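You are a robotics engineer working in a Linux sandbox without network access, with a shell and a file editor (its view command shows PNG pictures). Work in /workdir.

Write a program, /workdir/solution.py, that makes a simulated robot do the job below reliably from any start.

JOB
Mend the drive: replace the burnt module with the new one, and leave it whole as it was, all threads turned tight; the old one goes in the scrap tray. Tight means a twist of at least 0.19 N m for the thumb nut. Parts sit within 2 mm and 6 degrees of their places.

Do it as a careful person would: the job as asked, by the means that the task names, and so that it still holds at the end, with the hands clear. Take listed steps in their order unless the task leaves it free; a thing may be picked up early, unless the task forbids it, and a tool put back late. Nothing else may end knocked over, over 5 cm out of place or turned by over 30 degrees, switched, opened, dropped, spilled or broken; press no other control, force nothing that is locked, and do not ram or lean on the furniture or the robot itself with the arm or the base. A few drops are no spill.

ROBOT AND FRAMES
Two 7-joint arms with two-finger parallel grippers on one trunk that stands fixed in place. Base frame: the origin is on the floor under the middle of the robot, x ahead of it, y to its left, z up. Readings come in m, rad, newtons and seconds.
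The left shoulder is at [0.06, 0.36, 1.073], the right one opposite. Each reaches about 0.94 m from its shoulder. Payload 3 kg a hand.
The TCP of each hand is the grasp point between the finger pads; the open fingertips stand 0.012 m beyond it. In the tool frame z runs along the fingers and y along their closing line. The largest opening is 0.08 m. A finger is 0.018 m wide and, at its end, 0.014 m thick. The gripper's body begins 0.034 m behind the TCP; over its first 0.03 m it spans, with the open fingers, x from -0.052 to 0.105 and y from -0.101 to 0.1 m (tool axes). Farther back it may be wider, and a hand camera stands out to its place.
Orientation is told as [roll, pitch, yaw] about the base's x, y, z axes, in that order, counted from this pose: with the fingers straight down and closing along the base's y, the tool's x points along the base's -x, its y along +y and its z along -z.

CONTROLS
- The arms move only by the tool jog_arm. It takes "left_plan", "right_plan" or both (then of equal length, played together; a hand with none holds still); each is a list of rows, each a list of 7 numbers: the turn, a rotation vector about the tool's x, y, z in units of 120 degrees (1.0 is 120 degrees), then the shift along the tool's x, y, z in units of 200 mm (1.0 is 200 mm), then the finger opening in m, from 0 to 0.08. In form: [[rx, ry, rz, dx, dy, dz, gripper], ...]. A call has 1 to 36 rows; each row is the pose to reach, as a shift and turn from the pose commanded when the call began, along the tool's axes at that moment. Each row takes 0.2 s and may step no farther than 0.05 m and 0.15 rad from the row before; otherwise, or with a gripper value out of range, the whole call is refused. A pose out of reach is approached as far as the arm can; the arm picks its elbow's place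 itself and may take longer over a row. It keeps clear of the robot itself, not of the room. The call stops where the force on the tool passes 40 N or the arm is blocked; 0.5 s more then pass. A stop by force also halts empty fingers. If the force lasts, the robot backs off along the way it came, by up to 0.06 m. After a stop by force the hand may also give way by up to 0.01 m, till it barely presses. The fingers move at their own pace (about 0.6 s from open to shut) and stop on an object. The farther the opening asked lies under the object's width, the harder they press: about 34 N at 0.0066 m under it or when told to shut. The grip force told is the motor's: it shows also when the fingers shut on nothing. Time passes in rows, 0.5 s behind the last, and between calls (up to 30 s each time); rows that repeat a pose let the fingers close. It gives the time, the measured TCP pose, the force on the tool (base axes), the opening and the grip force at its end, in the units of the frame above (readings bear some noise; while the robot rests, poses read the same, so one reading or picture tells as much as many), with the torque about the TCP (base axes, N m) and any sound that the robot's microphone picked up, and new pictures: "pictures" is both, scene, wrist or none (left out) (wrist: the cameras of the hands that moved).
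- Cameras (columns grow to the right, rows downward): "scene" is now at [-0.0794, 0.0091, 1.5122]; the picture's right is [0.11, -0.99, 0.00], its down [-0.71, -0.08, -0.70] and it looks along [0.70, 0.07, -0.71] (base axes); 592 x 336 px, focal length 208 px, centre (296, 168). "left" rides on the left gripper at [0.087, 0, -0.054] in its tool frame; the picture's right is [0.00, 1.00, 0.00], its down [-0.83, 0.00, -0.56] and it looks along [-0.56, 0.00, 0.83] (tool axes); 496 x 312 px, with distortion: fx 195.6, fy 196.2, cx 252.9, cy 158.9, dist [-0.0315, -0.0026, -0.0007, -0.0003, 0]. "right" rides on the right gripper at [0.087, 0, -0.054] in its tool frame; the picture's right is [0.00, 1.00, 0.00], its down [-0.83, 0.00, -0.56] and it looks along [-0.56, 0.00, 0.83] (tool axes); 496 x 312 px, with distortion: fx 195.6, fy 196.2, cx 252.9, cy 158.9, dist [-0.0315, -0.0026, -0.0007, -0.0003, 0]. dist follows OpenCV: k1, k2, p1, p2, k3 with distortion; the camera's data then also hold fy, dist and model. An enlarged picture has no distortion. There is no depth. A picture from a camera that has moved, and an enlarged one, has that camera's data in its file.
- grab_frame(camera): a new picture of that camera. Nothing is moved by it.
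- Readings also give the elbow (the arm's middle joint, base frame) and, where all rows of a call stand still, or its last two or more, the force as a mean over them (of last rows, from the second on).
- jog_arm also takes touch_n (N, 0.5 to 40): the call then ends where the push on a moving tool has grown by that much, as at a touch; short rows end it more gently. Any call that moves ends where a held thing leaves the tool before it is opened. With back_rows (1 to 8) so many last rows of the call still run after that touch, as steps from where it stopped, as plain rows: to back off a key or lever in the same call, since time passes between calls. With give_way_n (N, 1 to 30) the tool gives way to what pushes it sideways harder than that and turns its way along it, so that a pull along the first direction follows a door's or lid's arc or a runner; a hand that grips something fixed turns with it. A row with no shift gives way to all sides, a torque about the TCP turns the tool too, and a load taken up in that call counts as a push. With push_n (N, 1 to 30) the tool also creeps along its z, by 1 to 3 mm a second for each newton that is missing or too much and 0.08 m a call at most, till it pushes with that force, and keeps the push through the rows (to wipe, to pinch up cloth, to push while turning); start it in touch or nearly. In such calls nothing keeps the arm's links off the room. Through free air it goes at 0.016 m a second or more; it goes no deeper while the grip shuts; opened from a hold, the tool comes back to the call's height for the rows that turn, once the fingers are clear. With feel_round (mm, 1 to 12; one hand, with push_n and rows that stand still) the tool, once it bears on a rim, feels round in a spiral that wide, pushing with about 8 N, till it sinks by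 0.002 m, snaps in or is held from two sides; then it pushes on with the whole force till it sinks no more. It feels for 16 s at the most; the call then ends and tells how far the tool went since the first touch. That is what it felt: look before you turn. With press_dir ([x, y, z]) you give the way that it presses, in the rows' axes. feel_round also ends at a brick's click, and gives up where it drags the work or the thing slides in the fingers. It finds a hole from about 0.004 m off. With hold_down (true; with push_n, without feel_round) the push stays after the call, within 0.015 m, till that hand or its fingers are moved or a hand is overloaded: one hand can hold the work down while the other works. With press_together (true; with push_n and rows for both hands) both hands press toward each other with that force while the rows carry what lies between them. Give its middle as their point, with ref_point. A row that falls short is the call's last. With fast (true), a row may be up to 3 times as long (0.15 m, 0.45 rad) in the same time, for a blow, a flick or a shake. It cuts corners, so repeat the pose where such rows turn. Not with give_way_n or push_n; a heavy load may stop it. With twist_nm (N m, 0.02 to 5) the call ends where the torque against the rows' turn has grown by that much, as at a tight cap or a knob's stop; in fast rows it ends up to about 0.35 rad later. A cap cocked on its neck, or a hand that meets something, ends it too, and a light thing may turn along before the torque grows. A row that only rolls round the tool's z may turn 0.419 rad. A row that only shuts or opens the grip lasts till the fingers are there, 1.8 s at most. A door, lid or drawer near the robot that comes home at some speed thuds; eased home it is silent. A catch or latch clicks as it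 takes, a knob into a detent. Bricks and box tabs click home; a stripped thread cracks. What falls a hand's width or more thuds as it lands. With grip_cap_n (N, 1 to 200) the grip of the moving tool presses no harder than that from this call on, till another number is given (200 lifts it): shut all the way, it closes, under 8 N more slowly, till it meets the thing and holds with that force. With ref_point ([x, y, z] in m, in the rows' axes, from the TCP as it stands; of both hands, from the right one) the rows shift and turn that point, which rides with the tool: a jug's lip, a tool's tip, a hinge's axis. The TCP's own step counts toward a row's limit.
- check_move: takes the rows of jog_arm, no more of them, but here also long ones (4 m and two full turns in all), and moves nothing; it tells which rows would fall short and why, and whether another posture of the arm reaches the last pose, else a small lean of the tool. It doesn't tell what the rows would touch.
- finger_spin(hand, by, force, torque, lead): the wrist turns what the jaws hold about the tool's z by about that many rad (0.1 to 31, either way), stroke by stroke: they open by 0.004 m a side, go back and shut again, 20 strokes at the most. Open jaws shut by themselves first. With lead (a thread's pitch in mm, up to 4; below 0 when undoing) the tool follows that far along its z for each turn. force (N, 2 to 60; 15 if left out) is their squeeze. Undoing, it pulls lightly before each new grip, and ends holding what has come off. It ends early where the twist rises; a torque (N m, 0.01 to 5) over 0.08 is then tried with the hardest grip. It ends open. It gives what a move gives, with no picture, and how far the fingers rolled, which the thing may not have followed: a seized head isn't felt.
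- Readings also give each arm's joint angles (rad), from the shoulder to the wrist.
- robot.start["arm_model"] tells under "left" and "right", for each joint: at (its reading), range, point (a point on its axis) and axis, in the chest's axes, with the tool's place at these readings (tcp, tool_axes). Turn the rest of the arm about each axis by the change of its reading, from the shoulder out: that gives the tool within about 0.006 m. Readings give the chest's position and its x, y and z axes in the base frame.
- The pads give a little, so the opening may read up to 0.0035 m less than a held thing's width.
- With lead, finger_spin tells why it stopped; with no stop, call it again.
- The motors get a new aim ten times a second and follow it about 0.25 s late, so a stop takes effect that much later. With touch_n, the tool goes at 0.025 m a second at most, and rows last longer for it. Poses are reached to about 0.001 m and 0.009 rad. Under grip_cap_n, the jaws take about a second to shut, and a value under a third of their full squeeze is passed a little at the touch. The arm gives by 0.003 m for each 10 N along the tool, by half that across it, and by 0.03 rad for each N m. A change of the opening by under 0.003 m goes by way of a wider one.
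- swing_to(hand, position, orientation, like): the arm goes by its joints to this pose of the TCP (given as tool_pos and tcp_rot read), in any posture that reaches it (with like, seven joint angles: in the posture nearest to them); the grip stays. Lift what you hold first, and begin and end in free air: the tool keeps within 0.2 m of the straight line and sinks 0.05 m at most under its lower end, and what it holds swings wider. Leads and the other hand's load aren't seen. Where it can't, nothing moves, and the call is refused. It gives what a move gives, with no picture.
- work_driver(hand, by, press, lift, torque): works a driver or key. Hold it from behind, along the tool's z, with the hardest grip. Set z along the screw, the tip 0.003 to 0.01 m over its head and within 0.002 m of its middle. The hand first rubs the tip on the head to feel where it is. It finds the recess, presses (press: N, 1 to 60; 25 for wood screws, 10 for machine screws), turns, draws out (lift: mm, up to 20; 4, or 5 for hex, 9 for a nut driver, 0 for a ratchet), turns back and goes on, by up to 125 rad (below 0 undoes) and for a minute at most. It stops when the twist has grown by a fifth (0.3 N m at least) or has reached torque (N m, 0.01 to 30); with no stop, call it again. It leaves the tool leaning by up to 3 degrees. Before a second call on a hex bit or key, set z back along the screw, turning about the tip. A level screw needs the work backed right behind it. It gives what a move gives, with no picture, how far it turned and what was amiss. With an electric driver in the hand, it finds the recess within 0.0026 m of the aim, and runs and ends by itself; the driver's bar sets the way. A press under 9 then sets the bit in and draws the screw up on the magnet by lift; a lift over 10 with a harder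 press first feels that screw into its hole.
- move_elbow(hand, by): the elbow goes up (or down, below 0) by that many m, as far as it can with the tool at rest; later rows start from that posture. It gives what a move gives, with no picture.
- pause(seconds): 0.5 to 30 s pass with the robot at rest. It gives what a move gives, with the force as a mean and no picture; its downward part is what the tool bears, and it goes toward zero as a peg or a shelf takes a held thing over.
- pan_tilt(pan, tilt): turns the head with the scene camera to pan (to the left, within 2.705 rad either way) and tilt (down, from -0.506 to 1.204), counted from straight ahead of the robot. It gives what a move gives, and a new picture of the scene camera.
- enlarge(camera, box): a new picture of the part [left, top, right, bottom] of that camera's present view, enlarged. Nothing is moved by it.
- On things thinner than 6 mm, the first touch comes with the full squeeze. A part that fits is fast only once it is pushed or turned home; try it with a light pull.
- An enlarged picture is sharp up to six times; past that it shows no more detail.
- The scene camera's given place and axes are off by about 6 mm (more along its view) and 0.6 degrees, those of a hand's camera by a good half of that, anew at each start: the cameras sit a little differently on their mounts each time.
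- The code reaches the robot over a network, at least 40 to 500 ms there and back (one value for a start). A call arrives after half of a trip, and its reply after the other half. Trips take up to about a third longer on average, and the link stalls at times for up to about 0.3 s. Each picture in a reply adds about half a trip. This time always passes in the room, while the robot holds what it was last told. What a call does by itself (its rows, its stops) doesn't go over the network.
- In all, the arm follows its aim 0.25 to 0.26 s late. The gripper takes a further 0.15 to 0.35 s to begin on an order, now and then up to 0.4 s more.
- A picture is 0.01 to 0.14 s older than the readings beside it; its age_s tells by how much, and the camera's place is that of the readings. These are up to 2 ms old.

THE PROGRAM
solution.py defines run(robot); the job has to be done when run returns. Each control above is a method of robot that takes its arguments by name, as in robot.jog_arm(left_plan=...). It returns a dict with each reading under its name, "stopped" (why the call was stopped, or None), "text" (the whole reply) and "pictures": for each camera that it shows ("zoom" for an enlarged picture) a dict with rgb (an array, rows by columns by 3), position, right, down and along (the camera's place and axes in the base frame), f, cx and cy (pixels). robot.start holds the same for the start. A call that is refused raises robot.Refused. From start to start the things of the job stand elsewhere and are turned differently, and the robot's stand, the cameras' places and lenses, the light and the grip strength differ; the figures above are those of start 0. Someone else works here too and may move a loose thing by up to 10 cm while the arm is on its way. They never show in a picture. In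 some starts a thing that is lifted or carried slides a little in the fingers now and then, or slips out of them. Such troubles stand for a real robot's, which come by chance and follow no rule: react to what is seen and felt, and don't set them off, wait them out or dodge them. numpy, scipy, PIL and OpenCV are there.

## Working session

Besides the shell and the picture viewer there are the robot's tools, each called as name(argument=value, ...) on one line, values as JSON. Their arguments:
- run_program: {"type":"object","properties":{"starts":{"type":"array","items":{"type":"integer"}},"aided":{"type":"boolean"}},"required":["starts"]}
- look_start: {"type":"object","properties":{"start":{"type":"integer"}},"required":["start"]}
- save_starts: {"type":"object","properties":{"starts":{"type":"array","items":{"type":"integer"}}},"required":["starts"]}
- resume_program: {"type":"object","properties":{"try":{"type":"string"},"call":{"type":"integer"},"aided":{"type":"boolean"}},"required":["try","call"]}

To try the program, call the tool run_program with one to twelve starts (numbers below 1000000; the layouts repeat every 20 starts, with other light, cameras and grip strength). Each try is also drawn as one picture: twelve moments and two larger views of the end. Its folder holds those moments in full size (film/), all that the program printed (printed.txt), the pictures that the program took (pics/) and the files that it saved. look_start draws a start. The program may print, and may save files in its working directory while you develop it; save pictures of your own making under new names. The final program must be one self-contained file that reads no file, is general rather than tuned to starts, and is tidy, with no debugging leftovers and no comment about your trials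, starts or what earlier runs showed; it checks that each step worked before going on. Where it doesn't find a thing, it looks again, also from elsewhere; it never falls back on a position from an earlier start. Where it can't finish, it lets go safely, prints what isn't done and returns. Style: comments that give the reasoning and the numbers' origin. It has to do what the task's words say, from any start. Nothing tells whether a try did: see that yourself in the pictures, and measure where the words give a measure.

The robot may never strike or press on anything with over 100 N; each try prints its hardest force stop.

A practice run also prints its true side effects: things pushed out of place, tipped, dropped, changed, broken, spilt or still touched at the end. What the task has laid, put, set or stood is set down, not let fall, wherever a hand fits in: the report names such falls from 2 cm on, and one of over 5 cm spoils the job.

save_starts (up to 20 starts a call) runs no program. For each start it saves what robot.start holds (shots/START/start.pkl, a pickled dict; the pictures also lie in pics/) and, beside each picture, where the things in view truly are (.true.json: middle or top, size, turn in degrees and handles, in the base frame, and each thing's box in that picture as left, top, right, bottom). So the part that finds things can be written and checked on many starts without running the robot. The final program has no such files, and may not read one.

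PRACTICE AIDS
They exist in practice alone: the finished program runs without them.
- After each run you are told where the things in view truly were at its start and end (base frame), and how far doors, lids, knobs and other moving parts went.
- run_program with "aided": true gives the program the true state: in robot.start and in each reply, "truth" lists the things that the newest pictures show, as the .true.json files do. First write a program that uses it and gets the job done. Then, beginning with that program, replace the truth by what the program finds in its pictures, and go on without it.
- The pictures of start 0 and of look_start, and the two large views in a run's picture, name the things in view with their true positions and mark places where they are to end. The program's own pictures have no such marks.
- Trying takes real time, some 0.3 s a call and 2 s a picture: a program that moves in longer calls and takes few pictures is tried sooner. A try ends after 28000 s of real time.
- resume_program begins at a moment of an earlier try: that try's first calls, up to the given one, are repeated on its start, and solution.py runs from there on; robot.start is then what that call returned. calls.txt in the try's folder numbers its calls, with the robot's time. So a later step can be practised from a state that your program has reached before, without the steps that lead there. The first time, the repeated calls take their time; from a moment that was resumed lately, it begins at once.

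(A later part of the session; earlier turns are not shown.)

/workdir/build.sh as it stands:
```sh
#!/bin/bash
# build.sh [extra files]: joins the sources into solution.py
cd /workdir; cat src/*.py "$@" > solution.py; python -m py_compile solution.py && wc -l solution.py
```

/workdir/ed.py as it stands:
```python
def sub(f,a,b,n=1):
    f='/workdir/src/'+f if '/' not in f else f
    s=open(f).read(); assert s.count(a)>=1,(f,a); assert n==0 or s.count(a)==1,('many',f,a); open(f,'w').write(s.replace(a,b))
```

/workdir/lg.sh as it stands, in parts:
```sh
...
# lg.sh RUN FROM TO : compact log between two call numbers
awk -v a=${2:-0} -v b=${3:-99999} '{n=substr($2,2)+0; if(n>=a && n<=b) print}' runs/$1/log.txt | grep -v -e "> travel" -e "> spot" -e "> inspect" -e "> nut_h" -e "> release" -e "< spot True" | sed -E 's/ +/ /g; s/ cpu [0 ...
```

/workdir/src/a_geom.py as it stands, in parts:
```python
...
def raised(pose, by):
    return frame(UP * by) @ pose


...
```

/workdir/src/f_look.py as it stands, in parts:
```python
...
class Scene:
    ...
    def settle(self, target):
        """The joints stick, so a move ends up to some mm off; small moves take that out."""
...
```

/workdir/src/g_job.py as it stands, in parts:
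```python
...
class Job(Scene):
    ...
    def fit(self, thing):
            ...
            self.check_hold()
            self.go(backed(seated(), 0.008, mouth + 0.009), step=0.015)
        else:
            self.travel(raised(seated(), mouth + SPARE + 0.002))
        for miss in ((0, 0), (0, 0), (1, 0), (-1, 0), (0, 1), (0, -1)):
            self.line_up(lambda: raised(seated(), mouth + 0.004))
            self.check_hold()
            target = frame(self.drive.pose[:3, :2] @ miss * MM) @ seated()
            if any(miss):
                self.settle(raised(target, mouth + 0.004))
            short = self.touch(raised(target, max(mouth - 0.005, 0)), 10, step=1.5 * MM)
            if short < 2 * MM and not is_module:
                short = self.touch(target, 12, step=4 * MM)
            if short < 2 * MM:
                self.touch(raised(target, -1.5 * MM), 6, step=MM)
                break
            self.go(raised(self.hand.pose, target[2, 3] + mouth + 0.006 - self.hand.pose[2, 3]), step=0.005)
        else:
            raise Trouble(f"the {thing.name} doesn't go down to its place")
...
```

```bash
cd /workdir; grep -n "fit new module\|fit heat sink" runs/040_start113/log.txt; awk '/> fit new module/{f=1} /> fit heat sink/{f=0} f' runs/040_start113/log.txt | grep -v -e "> travel" -e "> spot" -e "> inspect" -e "> nut_h" -e "> release" -e "< spot True" | sed -E 's/ +/ /g; s/ cpu [0-9.]+//; s/STOP stopped in row ([0-9]+) \(left hand\): the force on the tool chan/TOUCH\1/; s/\[ /[/g; s/ \]/]/g; s/^ //' | cut -c1-170 | tail -75; cat dev/t31.py
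```

```text
310: 354.3 #165 > fit new module
427: 423.3 #231 > fit heat sink
366.1 #174 jog n1 rz0.00 d [0. 0. 0.] g0.0 -> [426.7 -3.2 766.3] j7 -1.68 gap 38.8 F [-0.5, 0.3, 0.4] Tz -0.01 
366.1 #174 > lift
367.5 #175 jog n4 rz0.00 d [-5. 0. -16.3] g0.0 {'touch_n': 8} -> [425.8 -3.8 784.3] j7 -1.67 gap 38.8 F [-0.6, 0.7, -0.1] Tz 0.04 
367.5 #176 match m051_176_new_module 0.69 n156 e6.1 (415.2 -19.2 765.9 y-36.4 t0.3)
367.5 #176 < held True new module tool off grip [1. -0.3 -0.3] [-0.1 -0.3 0.1] 
372.7 #177 jog n21 rz0.82 d [318.1 110.4 -110.] g0.0 -> [715.4 202.6 795.7] j7 -2.70 gap 38.8 F [0.0, -0.2, -0.3] Tz 0.01 
372.7 #178 match m052_178_new_module 0.69 n159 e6.2 (696.6 200.4 777.2 y-85.2 t0.3)
372.7 #178 < held True new module tool off grip [1.4 -0.5 -0.7] [-0.1 -0.1 0.1] 
374.6 #179 jog n4 rz0.01 d [-49.1 0.9 19.6] g0.0 -> [662.6 198.1 791.] j7 -2.68 gap 38.8 F [-0.1, 0.1, -0.3] Tz 0.02 
374.6 #179 > line_up
374.6 #180 match m053_180_new_module 0.69 n158 e6.1 (643.3 196.3 772.1 y-85.7 t0.2)
374.6 #180 < held True new module tool off grip [1.5 -0.5 -0.7] [-0.2 -0.2 0.2] 
374.6 #181 match m054_181_drive 0.49 n629 e7.3 (636.7 194.7 740.0 y-85.4 t0.0)
376.5 #182 jog n1 rz-0.00 d [-5.5 0.8 5.9] g0.0 -> [654.5 197.2 788.6] j7 -2.67 gap 38.8 F [0.5, -0.1, 0.3] Tz 0.01 
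377.3 #183 jog n1 rz-0.00 d [1.9 0.6 1.6] g0.0 -> [655.5 195.7 785.5] j7 -2.65 gap 38.8 F [0.6, -0.5, -0.6] Tz -0.01 
378.1 #184 jog n1 rz0.01 d [0.2 -0.9 -1.1] g0.0 -> [656.5 196.6 786.9] j7 -2.67 gap 38.8 F [1.3, 0.0, -0.6] Tz -0.01 
380.2 #185 jog n6 rz-0.00 d [2. -0.2 8.1] g0.0 {'touch_n': 10} -> [657.4 195.5 782.4] j7 -2.66 gap 38.8 F [0.1, 0.2, -0.2] Tz -0.02 TOUCH6ged by as much 
381.2 #186 jog n2 rz-0.00 d [-1.8 0. -5.9] g0.0 -> [656. 196.9 789.4] j7 -2.66 gap 38.8 F [0.4, -0.2, -1.4] Tz 0.0 
381.2 #186 > line_up
381.2 #187 match m055_187_new_module 0.68 n159 e6.0 (637.2 194.9 770.7 y-85.1 t0.4)
381.2 #187 < held True new module tool off grip [1.5 -0.5 -0.7] [-0.2 -0.3 0.2] 
381.2 #188 match m056_188_drive 0.44 n617 e5.9 (636.2 194.7 740.0 y-85.4 t0.0)
383.1 #189 jog n1 rz0.00 d [-0.1 0.1 2.9] g0.0 -> [655. 196.7 786.3] j7 -2.67 gap 38.8 F [-0.3, 0.3, -0.5] Tz 0.03 
384.9 #190 jog n6 rz-0.01 d [2.7 -0. 7.3] g0.0 {'touch_n': 10} -> [655.3 195.3 781.4] j7 -2.66 gap 38.8 F [-4.6, 0.0, 6.1] Tz -0.11 
385.9 #191 jog n2 rz-0.00 d [-2.1 0.1 -6.8] g0.0 -> [655.8 194.8 786.5] j7 -2.66 gap 38.8 F [0.8, 0.1, 0.1] Tz -0.02 
385.9 #191 > line_up
385.9 #192 match m057_192_new_module 0.69 n159 e6.1 (636.8 192.6 767.9 y-85.2 t0.1)
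385.9 #192 < held True new module tool off grip [1.4 -0.5 -0.7] [-0.3 -0.3 0.2] 
385.9 #193 match m058_193_drive 0.49 n575 e6.9 (636.5 194.7 740.0 y-85.4 t0.0)
387.9 #194 jog n1 rz0.00 d [-0.4 -2.1 -0.1] g0.0 -> [655.4 197.3 787.] j7 -2.66 gap 38.8 F [-0.4, 0.2, -0.8] Tz -0.01 
388.7 #195 jog n1 rz0.00 d [0.3 0.5 0.4] g0.0 -> [656. 196.6 785.5] j7 -2.67 gap 38.8 F [-0.6, -0.2, -0.1] Tz -0.02 
389.5 #196 jog n1 rz-0.01 d [-0.7 -0.2 -0.8] g0.0 -> [656. 196.9 786.7] j7 -2.66 gap 38.8 F [-0.9, -0.4, -0.1] Tz 0.05 
390.3 #197 jog n1 rz0.00 d [-0.3 1.1 0.3] g0.0 -> [654.9 195.6 786.7] j7 -2.67 gap 38.8 F [0.2, 0.7, -0.6] Tz 0.0 
391.1 #198 jog n1 rz-0.01 d [0.8 -0.1 -0.] g0.0 -> [654.9 195.7 786.4] j7 -2.66 gap 38.8 F [-0.1, -0.6, 0.8] Tz 0.01 
391.9 #199 jog n1 rz0.00 d [0.7 -0. -0.3] g0.0 -> [656.1 197. 786.1] j7 -2.66 gap 38.8 F [-0.2, 0.8, -0.9] Tz -0.02 
393.7 #200 jog n6 rz0.00 d [1.8 1.2 7.4] g0.0 {'touch_n': 10} -> [656.6 195.6 782.4] j7 -2.66 gap 38.8 F [-1.3, 0.2, 8.5] Tz -0.02 
394.7 #201 jog n2 rz-0.00 d [-1.8 0. -5.8] g0.0 -> [654.8 193.8 783.1] j7 -2.66 gap 38.8 F [-0.3, 1.0, -0.3] Tz -0.02 
394.7 #201 > line_up
394.7 #202 match m059_202_new_module 0.69 n147 e5.9 (636.8 191.9 764.9 y-85.7 t0.5)
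394.7 #202 < held True new module tool off grip [0.8 -0.5 -0.4] [-0.3 -0.3 0.2] 
394.7 #203 match m060_203_drive 0.42 n575 e5.3 (635.8 194.5 740.0 y-85.5 t0.0)
396.6 #204 jog n1 rz-0.00 d [-1.4 -2.6 -2.6] g0.0 -> [654.4 196.9 786.7] j7 -2.67 gap 38.8 F [-0.1, -0.2, -1.7] Tz -0.02 
397.4 #205 jog n1 rz-0.00 d [-0. -0.6 0.4] g0.0 -> [654.4 198.4 785.4] j7 -2.67 gap 38.8 F [-0.6, 0.3, -1.1] Tz 0.03 
398.2 #206 jog n1 rz0.00 d [-0.5 1. -0.8] g0.0 -> [654.4 196.9 787.2] j7 -2.66 gap 38.8 F [-0.7, 0.0, 0.4] Tz -0.02 
399.1 #207 jog n1 rz0.00 d [0.1 -0.6 0.8] g0.0 -> [654.6 198. 787.2] j7 -2.67 gap 38.8 F [-0.4, -0.2, -0.1] Tz 0.02 
401.2 #208 jog n6 rz-0.01 d [2.2 0.4 8.6] g0.0 {'touch_n': 10} -> [654.8 198.6 782.4] j7 -2.66 gap 38.8 F [0.1, -0.2, 0.4] Tz -0.03 TOUCH6ged by as much 
402.2 #209 jog n2 rz-0.00 d [-1.8 0. -5.7] g0.0 -> [655.1 198.7 788.2] j7 -2.66 gap 38.8 F [-0.2, -0.3, 0.2] Tz -0.01 
402.2 #209 > line_up
402.2 #210 match m061_210_new_module 0.69 n159 e6.2 (635.9 196.7 769.8 y-85.3 t0.2)
402.2 #210 < held True new module tool off grip [1.7 -0.5 -0.9] [-0.3 -0.1 0.1] 
402.2 #211 match m062_211_drive 0.45 n603 e6.0 (636.2 194.8 740.0 y-85.3 t0.0)
403.9 #212 jog n1 rz0.00 d [0.6 1.9 1.7] g0.0 -> [655. 196.7 786.9] j7 -2.66 gap 38.8 F [1.2, -0.1, -1.0] Tz 0.02 
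404.7 #213 jog n1 rz-0.00 d [0.7 -0.1 0.1] g0.0 -> [655. 196.8 787.1] j7 -2.66 gap 38.8 F [-0.2, 0.6, -0.2] Tz -0.02 
405.5 #214 jog n1 rz-0.00 d [0.8 -0. 0.2] g0.0 -> [656.2 196.6 786.] j7 -2.66 gap 38.8 F [-0.9, 1.3, -0.4] Tz -0.03 
406.3 #215 jog n1 rz-0.00 d [0.3 -0.3 -0.7] g0.0 -> [656.8 197.3 786.4] j7 -2.66 gap 38.8 F [0.0, -0.6, -0.6] Tz 0.01 
408.5 #216 jog n6 rz0.00 d [2.1 0.3 7.5] g0.0 {'touch_n': 10} -> [656.7 195.9 782.6] j7 -2.66 gap 38.8 F [-0.4, -0.1, 0.1] Tz 0.0 TOUCH6ged by as much 
409.5 #217 jog n2 rz-0.00 d [-1.8 0. -5.8] g0.0 -> [656.4 195.9 787.9] j7 -2.66 gap 38.8 F [-0.2, -0.4, -0.2] Tz 0.02 
409.5 #217 > line_up
409.5 #218 match m063_218_new_module 0.68 n153 e6.0 (637.2 194.0 769.6 y-85.3 t0.1)
409.5 #218 < held True new module tool off grip [1.4 -0.5 -0.7] [-0.3 -0.3 0.2] 
409.5 #219 match m064_219_drive 0.46 n608 e6.5 (636.2 194.7 740.0 y-85.4 t0.0)
411.2 #220 jog n1 rz0.00 d [-0.5 -0.9 1.7] g0.0 -> [654.5 197.6 787.9] j7 -2.66 gap 38.8 F [1.3, -0.5, 0.0] Tz -0.03 
412.1 #221 jog n1 rz0.00 d [1.2 0.9 1.1] g0.0 -> [655.8 195.8 785.6] j7 -2.67 gap 38.8 F [-0.3, -0.1, -0.5] Tz -0.01 
412.9 #222 jog n1 rz-0.01 d [-0.6 -1. -0.8] g0.0 -> [655.2 196.4 786.9] j7 -2.66 gap 38.8 F [-0.3, -0.8, -0.7] Tz -0.02 
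413.7 #223 jog n1 rz0.00 d [-0.7 -0.4 0.6] g0.0 -> [654.7 197.9 786.1] j7 -2.66 gap 38.8 F [1.0, -0.7, 0.2] Tz -0.01 
414.5 #224 jog n1 rz0.00 d [-0.5 1.2 -0.2] g0.0 -> [654.9 196.6 786.] j7 -2.66 gap 38.8 F [0.4, 0.2, -1.1] Tz 0.04 
415.3 #225 jog n1 rz-0.01 d [-0.7 -0.1 -0.3] g0.0 -> [654. 196.5 786.9] j7 -2.66 gap 38.8 F [-0.2, 0.0, -0.9] Tz 0.0 
417.1 #226 jog n6 rz0.00 d [2.8 -0.2 7.9] g0.0 {'touch_n': 10} -> [654.5 196.1 778.5] j7 -2.66 gap 38.8 F [-2.9, -0.4, 2.1] Tz -0.07 
418.1 #227 jog n2 rz0.00 d [0.4 -0.6 1.5] g0.0 {'touch_n': 6} -> [654.4 196.3 778.4] j7 -2.66 gap 38.8 F [-2.5, -1.2, 4.2] Tz -0.07 
420.1 #228 jog n1 rz0.00 d [0. 0. 0.] g49.8 -> [654.4 196.4 778.5] j7 -2.65 gap 49.7 F [0.2, 0.0, 0.2] Tz 0.01 
421.5 #229 jog n4 rz0.00 d [2.6 0.2 -32.1] g49.8 -> [665.9 198.3 807.] j7 -2.68 gap 49.7 F [0.3, 0.2, 0.1] Tz 0.01 
421.5 #229 > check_seated new module
423.3 #230 jog n6 rz-0.00 d [-51. 2.1 -63.6] g80.0 -> [637.3 192. 882.8] j7 -2.56 gap 79.9 F [-0.5, 0.2, -0.1] Tz -0.02 
423.3 #231 match m065_231_drive 0.58 n1167 e13.0 (636.5 194.9 740.0 y-85.6 t0.0)
423.3 #231 match m066_231_new_module 0.70 n218 e7.4 (636.8 195.0 760.0 y-85.2 t0.0)
import re,glob,numpy as np,sys
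rx=re.compile(r'match (m\d+)_(\d+)_(\S+) ([\d.]+) n(\d+) e(-?[\d.]+) \((\S+) (\S+) (\S+) y(\S+) t(\S+)\)')
for d in sorted(sum((glob.glob('runs/%s_*'%r) for r in sys.argv[1:]),[])):
    L=open(d+'/log.txt').read().split('\n')
    idx=[i for i,l in enumerate(L) if '> fit new module' in l][-1]
    end=[i for i,l in enumerate(L) if '> check_seated new module' in l][-1]
    P=lambda l: np.array([float(x) for x in re.search(r'\((\S+) (\S+) (\S+) y(\S+) t',l).groups()])
    hi=[P(l) for l in L[:idx] if '< spot True' in l and 'drive' in L[L.index(l)-1]][-1]
    after=[P(l) for l in L[end:] if '< spot True' in l][:2]
    out=[]
    ax=np.array([-np.sin(hi[3]*np.pi/180),np.cos(hi[3]*np.pi/180)])  # drive y
    if ax@(hi[:2]-(60,360))<0: ax=-ax
    ay=np.array([-ax[1],ax[0]])
    f=lambda v:'(%.1f %.1f)'%(v[:2]@ax,v[:2]@ay)
    for i in range(idx,end):
        l=L[i]
        if '< spot True' in l and 'drive' in L[i-1]: out.append('low'+f(P(l)-hi))
        if "'touch_n': 10" in l and 'g0.0' in l:
            p=np.array([float(x) for x in re.search(r'-> \[\s*(\S+)\s+(\S+)\s+(\S+?)\s*\]',l).groups()]); out.append('hand%s z%.1f'%(f(p[:2]-hi[:2]),p[2]))
        if '< held' in l: off=re.search(r'grip \[\s*(\S+)',l)[1]
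    print(d[5:],'off',off,' '.join(out),'| after drive',f(after[0]-hi),'mod',f(after[1]-hi))
```

```bash
cd /workdir; python dev/t31.py 040 039 038 2>&1 | cut -c1-260
```

```text
038_start23 off 1.4 low(0.0 0.0) hand(-18.0 0.2) z778.8 | after drive (0.2 -0.2) mod (-0.3 0.0)
038_start25 off 1.5 low(0.4 0.3) hand(-18.4 -0.4) z778.1 | after drive (-0.0 0.5) mod (-0.5 0.3)
038_start26 off 0.3 low(-0.2 0.4) hand(-17.6 0.2) z778.8 | after drive (-0.1 0.4) mod (-0.8 0.5)
038_start28 off 1.1 low(3.5 1.7) low(3.3 1.9) hand(-15.4 2.2) z781.9 low(1.0 1.0) hand(-18.0 0.4) z778.1 | after drive (0.1 0.3) mod (-0.0 0.6)
038_start30 off 1.8 low(0.6 0.1) hand(-18.5 0.3) z778.8 | after drive (-0.2 0.2) mod (-0.8 0.0)
038_start31 off 0.7 low(-0.2 -0.4) hand(-18.7 0.2) z778.4 | after drive (-0.1 -0.5) mod (-0.3 -0.5)
038_start35 off 0.5 low(-0.3 -0.5) hand(-18.7 -0.4) z777.9 | after drive (-1.0 0.2) mod (-1.4 -0.1)
038_start39 off 1.8 low(-0.4 0.0) hand(-18.7 -0.3) z778.3 | after drive (-0.2 0.1) mod (-0.8 -0.4)
Traceback (most recent call last):
  File "/workdir/dev/t31.py", line 5, in <module>
    idx=[i for i,l in enumerate(L) if '> fit new module' in l][-1]
        ~~~~~~~~~~~~~~~~~~~~~~~~~~~~~~~~~~~~~~~~~~~~~~~~~~~~~~^^^^
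IndexError: list index out of range
```

```bash
cd /workdir; python dev/t31.py 040 2>&1 | cut -c1-330
```

```text
040_start100 off 1.9 low(0.2 -0.1) hand(-19.0 -0.6) z778.7 | after drive (-0.3 -0.1) mod (-1.0 -0.4)
040_start101 off 1.1 low(0.3 0.1) hand(-17.6 -0.2) z778.3 | after drive (0.3 -0.1) mod (-0.4 0.3)
040_start102 off 0.8 low(-0.9 0.1) hand(20.6 0.9) z782.4 low(-1.6 0.3) low(-1.3 0.3) hand(17.6 -0.2) z778.4 | after drive (-0.2 -0.1) mod (-0.0 -0.4)
040_start104 off 1.3 low(0.5 -0.1) low(-0.1 0.2) hand(-18.5 0.4) z778.4 | after drive (-0.2 -0.2) mod (-0.3 -0.5)
040_start107 off 1.3 low(1.0 1.2) low(0.1 0.6) hand(-18.9 0.4) z778.1 | after drive (0.3 0.4) mod (-0.3 0.6)
040_start109 off 1.9 low(-0.3 -0.1) hand(-19.0 0.3) z779.2 | after drive (0.4 -0.1) mod (-0.0 -0.6)
040_start112 off 1.3 low(0.6 -0.0) hand(-19.6 -0.0) z778.6 | after drive (0.4 -0.0) mod (0.3 -2.6)
040_start113 off 1.4 low(0.6 0.1) hand(21.3 -0.7) z782.4 low(0.1 0.1) hand(19.2 -0.8) z781.4 low(0.4 0.1) hand(20.5 -0.6) z782.4 low(-0.3 -0.1) hand(19.0 2.6) z782.4 low(0.1 0.2) hand(20.6 -0.3) z782.6 low(0.1 0.1) hand(18.5 0.1) z778.5 | after drive (0.3 0.2) mod (0.7 0.3)
040_start114 off 1.2 low(-0.3 0.3) hand(-19.2 0.1) z778.8 | after drive (-0.3 0.1) mod (-0.9 -0.2)
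040_start116 off 1.6 low(-0.0 0.3) hand(-18.9 0.6) z778.2 | after drive (-0.4 -0.1) mod (-1.2 0.1)
040_start117 off 0.8 low(0.3 -0.0) hand(-16.9 -0.3) z780.9 low(0.5 -0.1) hand(-17.9 -0.4) z778.3 | after drive (0.1 0.3) mod (-0.2 0.1)
040_start118 off 0.8 low(-0.2 0.0) hand(-17.9 0.1) z778.1 | after drive (0.1 -0.0) mod (-0.5 -0.1)
```

```bash
cd /workdir; PYTHONPATH=. python - <<'E'
from ed import sub
sub('g_job.py', """            if any(miss):
                self.settle(raised(target, mouth + 0.004))
""", """            self.settle(raised(target, mouth + 0.002))  # the joints stick, and a longer way down may stray
""")
E
./build.sh dev/hook.py
```

```text
1972 solution.py
```

run_program(starts=[120,139,124,132,133,123,125,126,128,130,131,135])

```text
start 120: the program ran to its end; ended at 847 s after 476 calls; force stops 0; side effects: none; picture: runs/041_start120/film.png
truly, at the start (base frame, m): motor drive middle [0.812, 0.095, 0.787], turned -140.0 degrees; new module middle [0.564, -0.011, 0.755], turned -38.0 degrees; drive heat sink middle [0.812, 0.094, 0.786], turned -140.0 degrees; drive fan middle [0.812, 0.094, 0.805], turned -140.0 degrees; finger guard middle [0.812, 0.095, 0.818], turned -140.0 degrees; thumb nut middle [0.84, 0.118, 0.83], turned -140.0 degrees; thumb nut middle [0.785, 0.071, 0.83], turned -140.0 degrees; burnt module middle [0.812, 0.094, 0.767], turned -140.0 degrees; scrap tray top [0.672, -0.05, 0.744], turned -135.0 degrees; scrap tray middle [0.672, -0.05, 0.752], turned -135.0 degrees; spares plate middle [0.564, -0.011, 0.744], turned -128.0 degrees
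truly, at the end (base frame, m): motor drive middle [0.788, 0.102, 0.787], turned -139.0 degrees; new module middle [0.788, 0.103, 0.767], turned -139.0 degrees; drive heat sink middle [0.788, 0.102, 0.786], turned -139.0 degrees; drive fan middle [0.788, 0.102, 0.805], turned -139.0 degrees; finger guard middle [0.788, 0.102, 0.818], turned -139.0 degrees; thumb nut middle [0.815, 0.126, 0.83], turned -2.0 degrees; thumb nut middle [0.761, 0.079, 0.83], turned 60.0 degrees; burnt module middle [0.672, -0.049, 0.751], turned -137.0 degrees; scrap tray top [0.672, -0.05, 0.744], turned -135.0 degrees; spares plate middle [0.564, -0.011, 0.744], turned -128.0 degrees; scrap tray middle [0.672, -0.05, 0.752], turned -135.0 degrees
Trying again, as the fan slipped out of the fingers.
The drive is mended, both nuts are tight and the burnt module lies in the scrap tray.

start 139: the program ran to its end; ended at 859 s after 461 calls; force stops 0; side effects: none; picture: runs/041_start139/film.png
truly, at the start (base frame, m): motor drive middle [0.774, 0.065, 0.787], turned -161.0 degrees; new module middle [0.467, -0.109, 0.755], turned -41.0 degrees; drive heat sink middle [0.774, 0.065, 0.786], turned -161.0 degrees; drive fan middle [0.774, 0.065, 0.805], turned -161.0 degrees; finger guard middle [0.774, 0.065, 0.818], turned -161.0 degrees; thumb nut middle [0.808, 0.077, 0.83], turned -161.0 degrees; thumb nut middle [0.74, 0.053, 0.83], turned -161.0 degrees; burnt module middle [0.774, 0.065, 0.767], turned -161.0 degrees; scrap tray top [0.701, -0.124, 0.744], turned 22.0 degrees; scrap tray middle [0.701, -0.124, 0.752], turned 22.0 degrees; motor drive leaflet middle [0.909, -0.206, 0.873], turned -132.0 degrees; spares plate middle [0.467, -0.109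, 0.744], turned -131.0 degrees
truly, at the end (base frame, m): motor drive middle [0.755, 0.073, 0.787], turned -159.0 degrees; new module middle [0.755, 0.073, 0.767], turned -158.0 degrees; drive heat sink middle [0.755, 0.073, 0.786], turned -159.0 degrees; drive fan middle [0.754, 0.073, 0.805], turned -159.0 degrees; finger guard middle [0.755, 0.073, 0.818], turned -159.0 degrees; thumb nut middle [0.788, 0.087, 0.83], turned 40.0 degrees; thumb nut middle [0.721, 0.06, 0.83], turned 95.0 degrees; burnt module middle [0.704, -0.122, 0.751], turned -165.0 degrees; scrap tray top [0.701, -0.124, 0.744], turned 22.0 degrees; spares plate middle [0.467, -0.109, 0.744], turned -131.0 degrees
The drive is mended, both nuts are tight and the burnt module lies in the scrap tray.

start 124: the program ran to its end; ended at 1043 s after 472 calls; force stops 0; side effects: none; picture: runs/041_start124/film.png
truly, at the start (base frame, m): motor drive middle [0.663, 0.245, 0.787], turned -129.0 degrees; new module middle [0.35, 0.107, 0.755], turned -57.0 degrees; drive heat sink middle [0.663, 0.245, 0.786], turned -129.0 degrees; drive fan middle [0.663, 0.245, 0.805], turned -129.0 degrees; finger guard middle [0.663, 0.245, 0.818], turned -129.0 degrees; thumb nut middle [0.686, 0.273, 0.83], turned -129.0 degrees; thumb nut middle [0.64, 0.217, 0.83], turned -129.0 degrees; scrap tray top [0.575, -0.011, 0.744], turned -77.0 degrees; scrap tray middle [0.575, -0.011, 0.752], turned -77.0 degrees; spares plate middle [0.35, 0.107, 0.744], turned -147.0 degrees; motor drive leaflet middle [0.798, -0.049, 0.873], turned -135.0 degrees
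truly, at the end (base frame, m): motor drive middle [0.659, 0.246, 0.787], turned -128.0 degrees; drive heat sink middle [0.659, 0.246, 0.786], turned -128.0 degrees; drive fan middle [0.659, 0.246, 0.805], turned -128.0 degrees; finger guard middle [0.659, 0.245, 0.818], turned -128.0 degrees; thumb nut middle [0.681, 0.274, 0.83], turned -121.0 degrees; thumb nut middle [0.637, 0.217, 0.83], turned 60.0 degrees; burnt module middle [0.576, -0.014, 0.751], turned -73.0 degrees; scrap tray top [0.575, -0.011, 0.744], turned -77.0 degrees; spares plate middle [0.35, 0.107, 0.744], turned -147.0 degrees; scrap tray middle [0.575, -0.011, 0.752], turned -77.0 degrees
Trying again, as the first nut slipped out of the fingers.
Trying again, as the second nut slipped out of the fingers.
The drive is mended, both nuts are tight and the burnt module lies in the scrap tray.

start 132: the program ran to its end; ended at 926 s after 469 calls; force stops 0; side effects: none; picture: runs/041_start132/film.png
truly, at the start (base frame, m): motor drive middle [0.743, 0.097, 0.787], turned -120.0 degrees; new module middle [0.44, -0.056, 0.755], turned -47.0 degrees; drive heat sink middle [0.743, 0.097, 0.786], turned -120.0 degrees; drive fan middle [0.743, 0.097, 0.805], turned -120.0 degrees; finger guard middle [0.743, 0.097, 0.818], turned -120.0 degrees; thumb nut middle [0.761, 0.128, 0.83], turned -120.0 degrees; thumb nut middle [0.725, 0.066, 0.83], turned -120.0 degrees; scrap tray top [0.53, -0.191, 0.744], turned -135.0 degrees; scrap tray middle [0.53, -0.191, 0.752], turned -135.0 degrees; motor drive leaflet middle [0.807, -0.182, 0.873], turned -134.0 degrees; spares plate middle [0.44, -0.056, 0.744], turned -137.0 degrees; placer nozzle middle [0.868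, 0.3, 0.769], turned -135.0 degrees; mini reel middle [0.919, 0.214, 0.793], turned -135.0 degrees; placer nozzle middle [0.904, 0.337, 0.769], turned -135.0 degrees
truly, at the end (base frame, m): motor drive middle [0.74, 0.1, 0.787], turned -117.0 degrees; new module middle [0.74, 0.1, 0.767], turned -117.0 degrees; drive heat sink middle [0.74, 0.1, 0.786], turned -117.0 degrees; drive fan middle [0.74, 0.1, 0.805], turned -117.0 degrees; finger guard middle [0.74, 0.1, 0.818], turned -117.0 degrees; thumb nut middle [0.756, 0.132, 0.83], turned -3.0 degrees; thumb nut middle [0.724, 0.068, 0.83], turned -128.0 degrees; burnt module middle [0.53, -0.191, 0.751], turned -136.0 degrees; scrap tray top [0.53, -0.191, 0.744], turned -135.0 degrees; placer nozzle middle [0.868, 0.3, 0.769], turned -135.0 degrees; spares plate middle [0.44, -0.056, 0.744], turned -137.0 degrees; mini reel middle [0.919, 0.214, 0.793], turned -135.0 degrees
Trying again, as the fan has slid in the fingers.
The drive is mended, both nuts are tight and the burnt module lies in the scrap tray.

start 133: the program ran to its end; ended at 965 s after 439 calls; force stops 0; side effects: none; picture: runs/041_start133/film.png
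truly, at the start (base frame, m): motor drive middle [0.637, 0.193, 0.787], turned -87.0 degrees; new module middle [0.416, -0.018, 0.755], turned -36.0 degrees; drive heat sink middle [0.637, 0.193, 0.786], turned -87.0 degrees; drive fan middle [0.637, 0.193, 0.805], turned -87.0 degrees; finger guard middle [0.637, 0.193, 0.818], turned -87.0 degrees; thumb nut middle [0.635, 0.229, 0.83], turned -87.0 degrees; thumb nut middle [0.639, 0.157, 0.83], turned -87.0 degrees; scrap tray top [0.53, -0.12, 0.744], turned -135.0 degrees; spares plate middle [0.416, -0.018, 0.744], turned -126.0 degrees; scrap tray middle [0.53, -0.12, 0.752], turned -135.0 degrees
truly, at the end (base frame, m): motor drive middle [0.634, 0.191, 0.787], turned -89.0 degrees; new module middle [0.634, 0.192, 0.767], turned -89.0 degrees; drive heat sink middle [0.634, 0.191, 0.786], turned -89.0 degrees; drive fan middle [0.634, 0.192, 0.805], turned -89.0 degrees; finger guard middle [0.634, 0.191, 0.818], turned -89.0 degrees; thumb nut middle [0.633, 0.227, 0.83], turned 50.0 degrees; thumb nut middle [0.635, 0.155, 0.83], turned -82.0 degrees; burnt module middle [0.531, -0.12, 0.751], turned 30.0 degrees; scrap tray top [0.53, -0.12, 0.744], turned -135.0 degrees; spares plate middle [0.416, -0.018, 0.744], turned -126.0 degrees
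The drive is mended, both nuts are tight and the burnt module lies in the scrap tray.

start 123: the program ran to its end; ended at 892 s after 451 calls; force stops 0; side effects: none; picture: runs/041_start123/film.png
truly, at the start (base frame, m): motor drive middle [0.768, 0.138, 0.787], turned -129.0 degrees; new module middle [0.445, 0.008, 0.755], turned -60.0 degrees; drive heat sink middle [0.768, 0.138, 0.786], turned -129.0 degrees; drive fan middle [0.768, 0.138, 0.805], turned -129.0 degrees; finger guard middle [0.768, 0.138, 0.818], turned -129.0 degrees; thumb nut middle [0.791, 0.166, 0.83], turned -129.0 degrees; thumb nut middle [0.746, 0.11, 0.83], turned -129.0 degrees; scrap tray top [0.558, -0.093, 0.744], turned 166.0 degrees; motor drive leaflet middle [0.798, -0.119, 0.873], turned -135.0 degrees; scrap tray middle [0.558, -0.093, 0.752], turned 166.0 degrees; spares plate middle [0.445, 0.008, 0.744], turned -150.0 degrees
truly, at the end (base frame, m): motor drive middle [0.768, 0.138, 0.787], turned -127.0 degrees; drive heat sink middle [0.768, 0.138, 0.786], turned -127.0 degrees; drive fan middle [0.768, 0.137, 0.805], turned -127.0 degrees; finger guard middle [0.768, 0.137, 0.818], turned -127.0 degrees; thumb nut middle [0.79, 0.166, 0.83], turned 88.0 degrees; thumb nut middle [0.746, 0.109, 0.83], turned -78.0 degrees; burnt module middle [0.558, -0.094, 0.751], turned 166.0 degrees; scrap tray top [0.558, -0.093, 0.744], turned 166.0 degrees; spares plate middle [0.445, 0.008, 0.744], turned -150.0 degrees; placer nozzle middle [0.868, 0.371, 0.769], turned -135.0 degrees; mini reel middle [0.919, 0.285, 0.793], turned -135.0 degrees; scrap tray middle [0.558, -0.093, 0.752], turned 166.0 degrees
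The drive is mended, both nuts are tight and the burnt module lies in the scrap tray.

start 125: the program ran to its end; ended at 886 s after 461 calls; force stops 0; side effects: none; picture: runs/041_start125/film.png
truly, at the start (base frame, m): motor drive middle [0.745, 0.137, 0.787], turned -90.0 degrees; new module middle [0.505, -0.022, 0.755], turned -41.0 degrees; drive heat sink middle [0.745, 0.137, 0.786], turned -90.0 degrees; drive fan middle [0.745, 0.137, 0.805], turned -90.0 degrees; finger guard middle [0.745, 0.137, 0.818], turned -90.0 degrees; thumb nut middle [0.745, 0.173, 0.83], turned -90.0 degrees; thumb nut middle [0.745, 0.101, 0.83], turned -90.0 degrees; scrap tray top [0.601, -0.12, 0.744], turned -135.0 degrees; scrap tray middle [0.601, -0.12, 0.752], turned -135.0 degrees; spares plate middle [0.505, -0.022, 0.744], turned -131.0 degrees; motor drive leaflet middle [0.874, -0.086, 0.873], turned -134.0 degrees
truly, at the end (base frame, m): motor drive middle [0.74, 0.136, 0.787], turned -90.0 degrees; new module middle [0.74, 0.135, 0.767], turned -90.0 degrees; drive heat sink middle [0.74, 0.136, 0.786], turned -90.0 degrees; drive fan middle [0.74, 0.136, 0.805], turned -90.0 degrees; finger guard middle [0.74, 0.135, 0.818], turned -90.0 degrees; thumb nut middle [0.74, 0.172, 0.83], turned 136.0 degrees; thumb nut middle [0.74, 0.1, 0.83], turned -37.0 degrees; burnt module middle [0.597, -0.122, 0.751], turned -131.0 degrees; scrap tray top [0.601, -0.12, 0.744], turned -135.0 degrees; spares plate middle [0.505, -0.022, 0.744], turned -131.0 degrees
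Trying again, as the heat sink slipped out of the fingers.
The drive is mended, both nuts are tight and the burnt module lies in the scrap tray.

start 126: the program ran to its end; ended at 691 s after 399 calls; force stops 0; side effects: none; picture: runs/041_start126/film.png
truly, at the start (base frame, m): motor drive middle [0.667, 0.054, 0.787], turned -160.0 degrees; new module middle [0.523, -0.071, 0.755], turned -32.0 degrees; drive heat sink middle [0.667, 0.054, 0.786], turned -160.0 degrees; drive fan middle [0.667, 0.054, 0.805], turned -160.0 degrees; finger guard middle [0.667, 0.054, 0.818], turned -160.0 degrees; thumb nut middle [0.701, 0.066, 0.83], turned -160.0 degrees; thumb nut middle [0.633, 0.041, 0.83], turned -160.0 degrees; scrap tray top [0.601, -0.191, 0.744], turned -135.0 degrees; scrap tray middle [0.601, -0.191, 0.752], turned -135.0 degrees; motor drive leaflet middle [0.88, -0.172, 0.873], turned -137.0 degrees; spares plate middle [0.523, -0.071, 0.744], turned -122.0 degrees; placer nozzle middle [0.938, 0.3, 0.769], turned -135.0 degrees; mini reel middle [0.989, 0.214, 0.793], turned -135.0 degrees; placer nozzle middle [0.975, 0.337, 0.769], turned -135.0 degrees
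truly, at the end (base frame, m): motor drive middle [0.665, 0.057, 0.787], turned -159.0 degrees; new module middle [0.665, 0.057, 0.767], turned -159.0 degrees; drive heat sink middle [0.665, 0.057, 0.786], turned -159.0 degrees; drive fan middle [0.664, 0.057, 0.805], turned -159.0 degrees; finger guard middle [0.664, 0.057, 0.818], turned -159.0 degrees; thumb nut middle [0.698, 0.07, 0.83], turned -11.0 degrees; thumb nut middle [0.631, 0.044, 0.83], turned -2.0 degrees; burnt module middle [0.601, -0.191, 0.751], turned -135.0 degrees; scrap tray top [0.601, -0.191, 0.744], turned -135.0 degrees; spares plate middle [0.523, -0.071, 0.744], turned -122.0 degrees
The drive is mended, both nuts are tight and the burnt module lies in the scrap tray.

start 128: the program ran to its end; ended at 689 s after 397 calls; force stops 0; side effects: none; picture: runs/041_start128/film.png
truly, at the start (base frame, m): motor drive middle [0.77, 0.065, 0.787], turned -123.0 degrees; new module middle [0.488, -0.151, 0.755], turned -44.0 degrees; drive heat sink middle [0.77, 0.065, 0.786], turned -123.0 degrees; drive fan middle [0.77, 0.065, 0.805], turned -123.0 degrees; finger guard middle [0.77, 0.065, 0.818], turned -123.0 degrees; thumb nut middle [0.79, 0.095, 0.83], turned -123.0 degrees; thumb nut middle [0.75, 0.035, 0.83], turned -123.0 degrees; scrap tray top [0.614, -0.188, 0.744], turned 66.0 degrees; scrap tray middle [0.614, -0.188, 0.752], turned 66.0 degrees; spares plate middle [0.488, -0.151, 0.744], turned -134.0 degrees; motor drive leaflet middle [0.833, -0.226, 0.873], turned -135.0 degrees
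truly, at the end (base frame, m): motor drive middle [0.769, 0.066, 0.787], turned -122.0 degrees; new module middle [0.769, 0.066, 0.767], turned -122.0 degrees; drive heat sink middle [0.769, 0.066, 0.786], turned -122.0 degrees; drive fan middle [0.769, 0.067, 0.805], turned -122.0 degrees; finger guard middle [0.769, 0.066, 0.818], turned -122.0 degrees; thumb nut middle [0.788, 0.097, 0.83], turned 86.0 degrees; thumb nut middle [0.75, 0.036, 0.83], turned -84.0 degrees; burnt module middle [0.615, -0.184, 0.751], turned -118.0 degrees; scrap tray top [0.614, -0.188, 0.744], turned 66.0 degrees; placer nozzle middle [0.903, 0.265, 0.769], turned -135.0 degrees
The drive is mended, both nuts are tight and the burnt module lies in the scrap tray.

start 130: the program ran to its end; ended at 778 s after 425 calls; force stops 0; side effects: none; picture: runs/041_start130/film.png
truly, at the start (base frame, m): motor drive middle [0.701, 0.069, 0.787], turned -134.0 degrees; new module middle [0.439, -0.028, 0.755], turned -44.0 degrees; drive heat sink middle [0.701, 0.069, 0.786], turned -134.0 degrees; drive fan middle [0.701, 0.069, 0.805], turned -134.0 degrees; finger guard middle [0.701, 0.069, 0.818], turned -134.0 degrees; thumb nut middle [0.726, 0.095, 0.83], turned -134.0 degrees; thumb nut middle [0.677, 0.043, 0.83], turned -134.0 degrees; scrap tray top [0.601, -0.12, 0.744], turned -135.0 degrees; motor drive leaflet middle [0.84, -0.134, 0.873], turned -135.0 degrees; scrap tray middle [0.601, -0.12, 0.752], turned -135.0 degrees; spares plate middle [0.439, -0.028, 0.744], turned -134.0 degrees
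truly, at the end (base frame, m): motor drive middle [0.699, 0.07, 0.787], turned -131.0 degrees; new module middle [0.699, 0.069, 0.767], turned -131.0 degrees; drive heat sink middle [0.7, 0.07, 0.786], turned -132.0 degrees; drive fan middle [0.699, 0.069, 0.805], turned -132.0 degrees; finger guard middle [0.699, 0.069, 0.818], turned -132.0 degrees; thumb nut middle [0.723, 0.097, 0.83], turned 0.0 degrees; thumb nut middle [0.675, 0.043, 0.83], turned 93.0 degrees; burnt module middle [0.601, -0.118, 0.751], turned -138.0 degrees; scrap tray top [0.601, -0.12, 0.744], turned -135.0 degrees; spares plate middle [0.439, -0.028, 0.744], turned -134.0 degrees
The drive is mended, both nuts are tight and the burnt module lies in the scrap tray.

start 131: the program ran to its end; ended at 788 s after 445 calls; force stops 0; side effects: none; picture: runs/041_start131/film.png
truly, at the start (base frame, m): motor drive middle [0.597, 0.07, 0.787], turned -163.0 degrees; new module middle [0.355, -0.074, 0.755], turned -54.0 degrees; drive heat sink middle [0.597, 0.07, 0.786], turned -163.0 degrees; drive fan middle [0.597, 0.07, 0.805], turned -163.0 degrees; finger guard middle [0.597, 0.07, 0.818], turned -163.0 degrees; thumb nut middle [0.632, 0.081, 0.83], turned -163.0 degrees; thumb nut middle [0.563, 0.059, 0.83], turned -163.0 degrees; scrap tray top [0.561, -0.139, 0.744], turned -13.0 degrees; motor drive leaflet middle [0.832, -0.15, 0.873], turned -133.0 degrees; scrap tray middle [0.561, -0.139, 0.752], turned -13.0 degrees; spares plate middle [0.355, -0.074, 0.744], turned -144.0 degrees; placer nozzle middle [0.868, 0.3, 0.769], turned -135.0 degrees
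truly, at the end (base frame, m): motor drive middle [0.595, 0.073, 0.787], turned -162.0 degrees; new module middle [0.595, 0.073, 0.767], turned -162.0 degrees; drive heat sink middle [0.595, 0.073, 0.786], turned -162.0 degrees; drive fan middle [0.594, 0.073, 0.805], turned -162.0 degrees; finger guard middle [0.594, 0.073, 0.818], turned -162.0 degrees; thumb nut middle [0.629, 0.084, 0.83], turned 40.0 degrees; thumb nut middle [0.561, 0.062, 0.83], turned 43.0 degrees; burnt module middle [0.564, -0.14, 0.751], turned 162.0 degrees; scrap tray top [0.561, -0.139, 0.744], turned -13.0 degrees; spares plate middle [0.355, -0.074, 0.744], turned -144.0 degrees
The drive is mended, both nuts are tight and the burnt module lies in the scrap tray.

start 135: the program ran to its end; ended at 690 s after 392 calls; force stops 0; side effects: none; picture: runs/041_start135/film.png
truly, at the start (base frame, m): motor drive middle [0.582, 0.004, 0.787], turned -146.0 degrees; new module middle [0.471, -0.131, 0.755], turned -39.0 degrees; drive heat sink middle [0.582, 0.004, 0.786], turned -146.0 degrees; drive fan middle [0.582, 0.004, 0.805], turned -146.0 degrees; finger guard middle [0.582, 0.004, 0.818], turned -146.0 degrees; thumb nut middle [0.612, 0.024, 0.83], turned -146.0 degrees; thumb nut middle [0.552, -0.016, 0.83], turned -146.0 degrees; scrap tray top [0.55, -0.208, 0.744], turned -111.0 degrees; scrap tray middle [0.55, -0.208, 0.752], turned -111.0 degrees; spares plate middle [0.471, -0.131, 0.744], turned -129.0 degrees; motor drive leaflet middle [0.891, -0.14, 0.873], turned -132.0 degrees
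truly, at the end (base frame, m): motor drive middle [0.579, 0.007, 0.787], turned -147.0 degrees; new module middle [0.579, 0.006, 0.767], turned -147.0 degrees; drive heat sink middle [0.579, 0.007, 0.786], turned -147.0 degrees; drive fan middle [0.578, 0.007, 0.805], turned -147.0 degrees; finger guard middle [0.578, 0.007, 0.818], turned -147.0 degrees; thumb nut middle [0.609, 0.027, 0.83], turned -11.0 degrees; thumb nut middle [0.549, -0.013, 0.83], turned 85.0 degrees; burnt module middle [0.551, -0.209, 0.751], turned -112.0 degrees; scrap tray top [0.55, -0.208, 0.744], turned -111.0 degrees; spares plate middle [0.471, -0.131, 0.744], turned -129.0 degrees
The drive is mended, both nuts are tight and the burnt module lies in the scrap tray.
```

View /workdir/runs/041_start124/film.png

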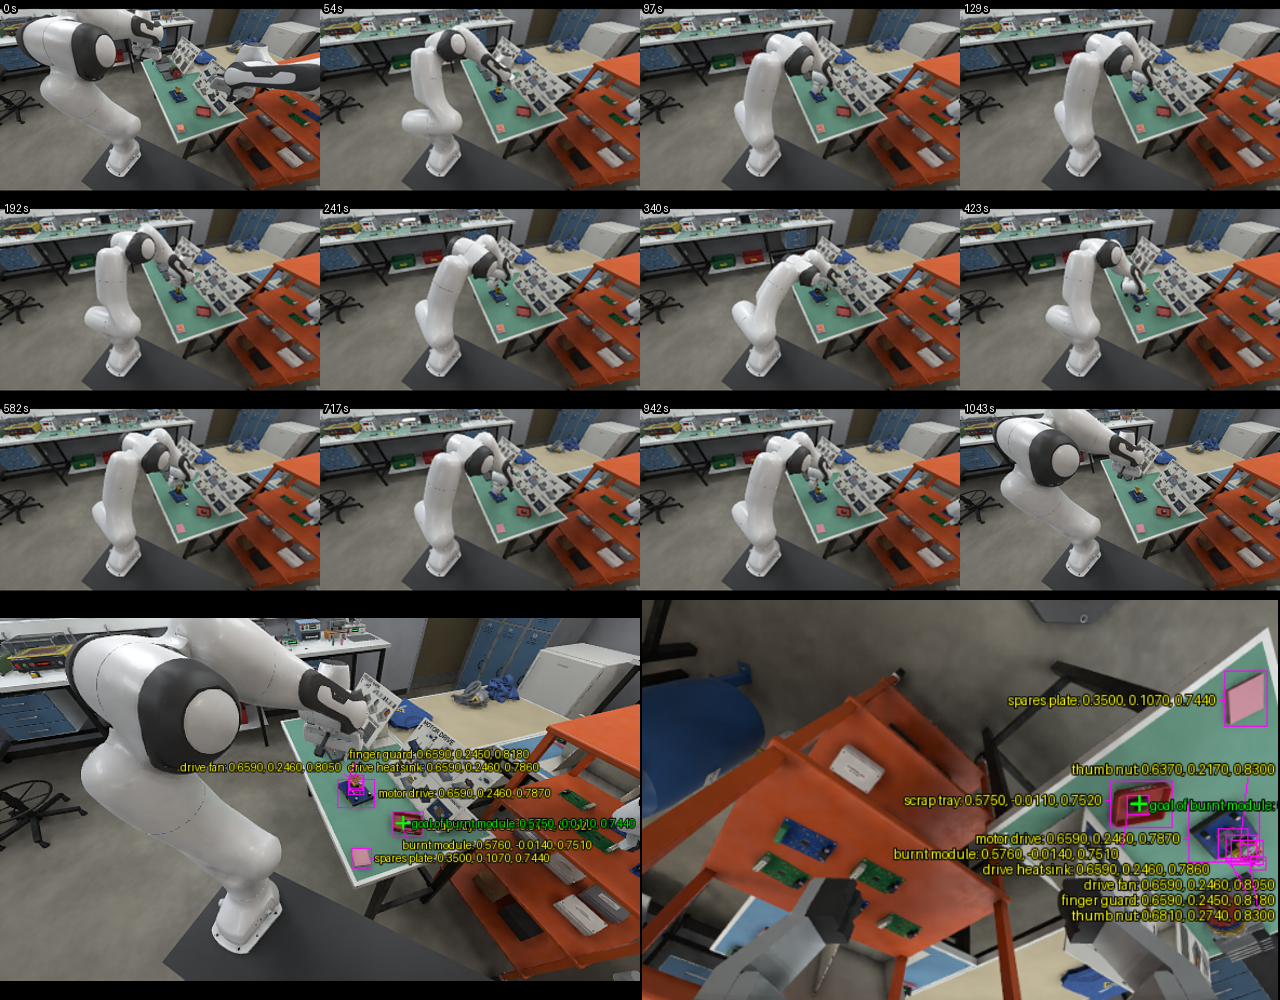

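```bash
cd /workdir; for s in runs/041_*; do echo "== $s: $(grep -c 'STOP' $s/log.txt) stops; fit tries: $(awk '/> fit /{printf "%s ", n?n:""; n=0} /> line_up/{n++} /> screw_on/{if(!d){printf "%s", n; d=1}}' $s/log.txt)"; grep -e TROUBLE -e "> seek" -e ELBOW -e "> loose_grip" $s/log.txt | sed -E 's/ +/ /g' | cut -c1-120; done; python dev/t31.py 041 | cut -c1-250
```

```text
== runs/041_start120: 11 stops; fit tries:  1 1 1 1
 296.8 #125 !! TROUBLE the fan slipped out of the fingers
 299.4 #127 > seek fan
 335.2 #136 > loose_grip fan
== runs/041_start123: 11 stops; fit tries:  1 4 1 1
 382.5 #162 ELBOW [1.143, 0.487, -0.335, 2.328, -0.44, 0.318, 1.801]
 554.4 #281 > seek first nut
 590.3 #291 ELBOW [0.41, 0.599, 0.051, 1.965, -0.037, 0.581, -2.89]
 710.7 #346 ELBOW [0.447, 0.733, -0.302, 1.752, 0.309, 0.707, 1.272]
== runs/041_start124: 12 stops; fit tries:  1 1 1 1
 151.2 #45 !! TROUBLE the first nut slipped out of the fingers
 154.7 #47 > seek first nut
 480.2 #195 ELBOW [-0.166, 0.532, 0.312, 2.246, 0.082, 0.127, -0.667]
 732.0 #327 > seek second nut
 785.9 #349 !! TROUBLE the second nut slipped out of the fingers
 789.4 #351 > seek second nut
== runs/041_start125: 10 stops; fit tries:  1 1 1 1
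 316.1 #129 !! TROUBLE the heat sink slipped out of the fingers
 319.1 #131 > seek heat sink
== runs/041_start126: 8 stops; fit tries:  1 1 1 1
== runs/041_start128: 9 stops; fit tries:  1 1 1 1
== runs/041_start130: 11 stops; fit tries:  1 1 1 1
== runs/041_start131: 15 stops; fit tries:  1 1 2 1
== runs/041_start132: 7 stops; fit tries:  2 1 1 1 1
 516.4 #243 !! TROUBLE the fan has slid in the fingers
== runs/041_start133: 8 stops; fit tries:  3 1 1 1
 464.1 #195 > seek heat sink
== runs/041_start135: 7 stops; fit tries:  1 1 1 1
== runs/041_start139: 14 stops; fit tries:  2 2 1 1
041_start120 off 0.5 low(-0.3 -0.2) hand(-17.8 -0.5) z778.7 | after drive (-0.1 -0.2) mod (-0.8 -0.3)
041_start123 off 1.7 low(0.2 -0.5) hand(-19.4 -0.5) z779.2 | after drive (-0.0 -0.1) mod (0.0 -0.5)
041_start124 off 0.5 low(-0.2 -0.3) hand(-17.7 0.0) z778.5 | after drive (-0.3 -0.3) mod (-0.7 -0.7)
041_start125 off 0.8 low(0.4 -0.4) hand(-18.0 -1.1) z778.5 | after drive (-0.0 -0.2) mod (-0.5 -0.4)
041_start126 off -0. low(0.2 -0.1) hand(-17.4 -0.3) z779.0 | after drive (-0.2 -0.0) mod (-0.9 0.1)
041_start128 off 0.4 low(0.3 -0.1) hand(-17.8 -0.6) z778.5 | after drive (-0.1 -0.1) mod (-0.6 -0.3)
041_start130 off 0.7 low(-0.1 -0.1) hand(-17.9 -0.8) z779.5 | after drive (0.0 0.1) mod (-0.4 -0.1)
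041_start131 off 0.5 low(-0.3 -0.4) hand(-18.5 -0.5) z778.6 | after drive (-0.3 -0.1) mod (-0.7 0.1)
041_start132 off 0.3 low(0.4 -0.3) hand(-16.8 0.4) z781.4 low(-0.0 -0.1) hand(-18.4 -0.3) z779.8 | after drive (0.0 0.1) mod (-0.5 -0.1)
041_start133 off 1.8 low(0.0 0.2) hand(19.3 -0.0) z780.8 low(0.1 -0.1) hand(20.2 -1.0) z782.0 low(-0.7 0.1) hand(18.3 0.2) z778.0 | after drive (-0.1 0.0) mod (0.5 0.2)
041_start135 off 1.6 low(0.2 -0.1) hand(-18.3 0.1) z778.1 | after drive (-0.1 -0.0) mod (-0.4 -0.4)
041_start139 off 1.3 low(-0.4 -0.1) hand(-21.1 0.6) z782.1 low(0.0 0.0) hand(-18.8 -0.4) z778.1 | after drive (0.0 0.0) mod (-0.2 -0.2)
```

```bash
cd /workdir; mkdir -p old/c11; cp src/*.py old/c11/; ./build.sh dev/hook.py dev/inject.py
```

```text
2004 solution.py
```

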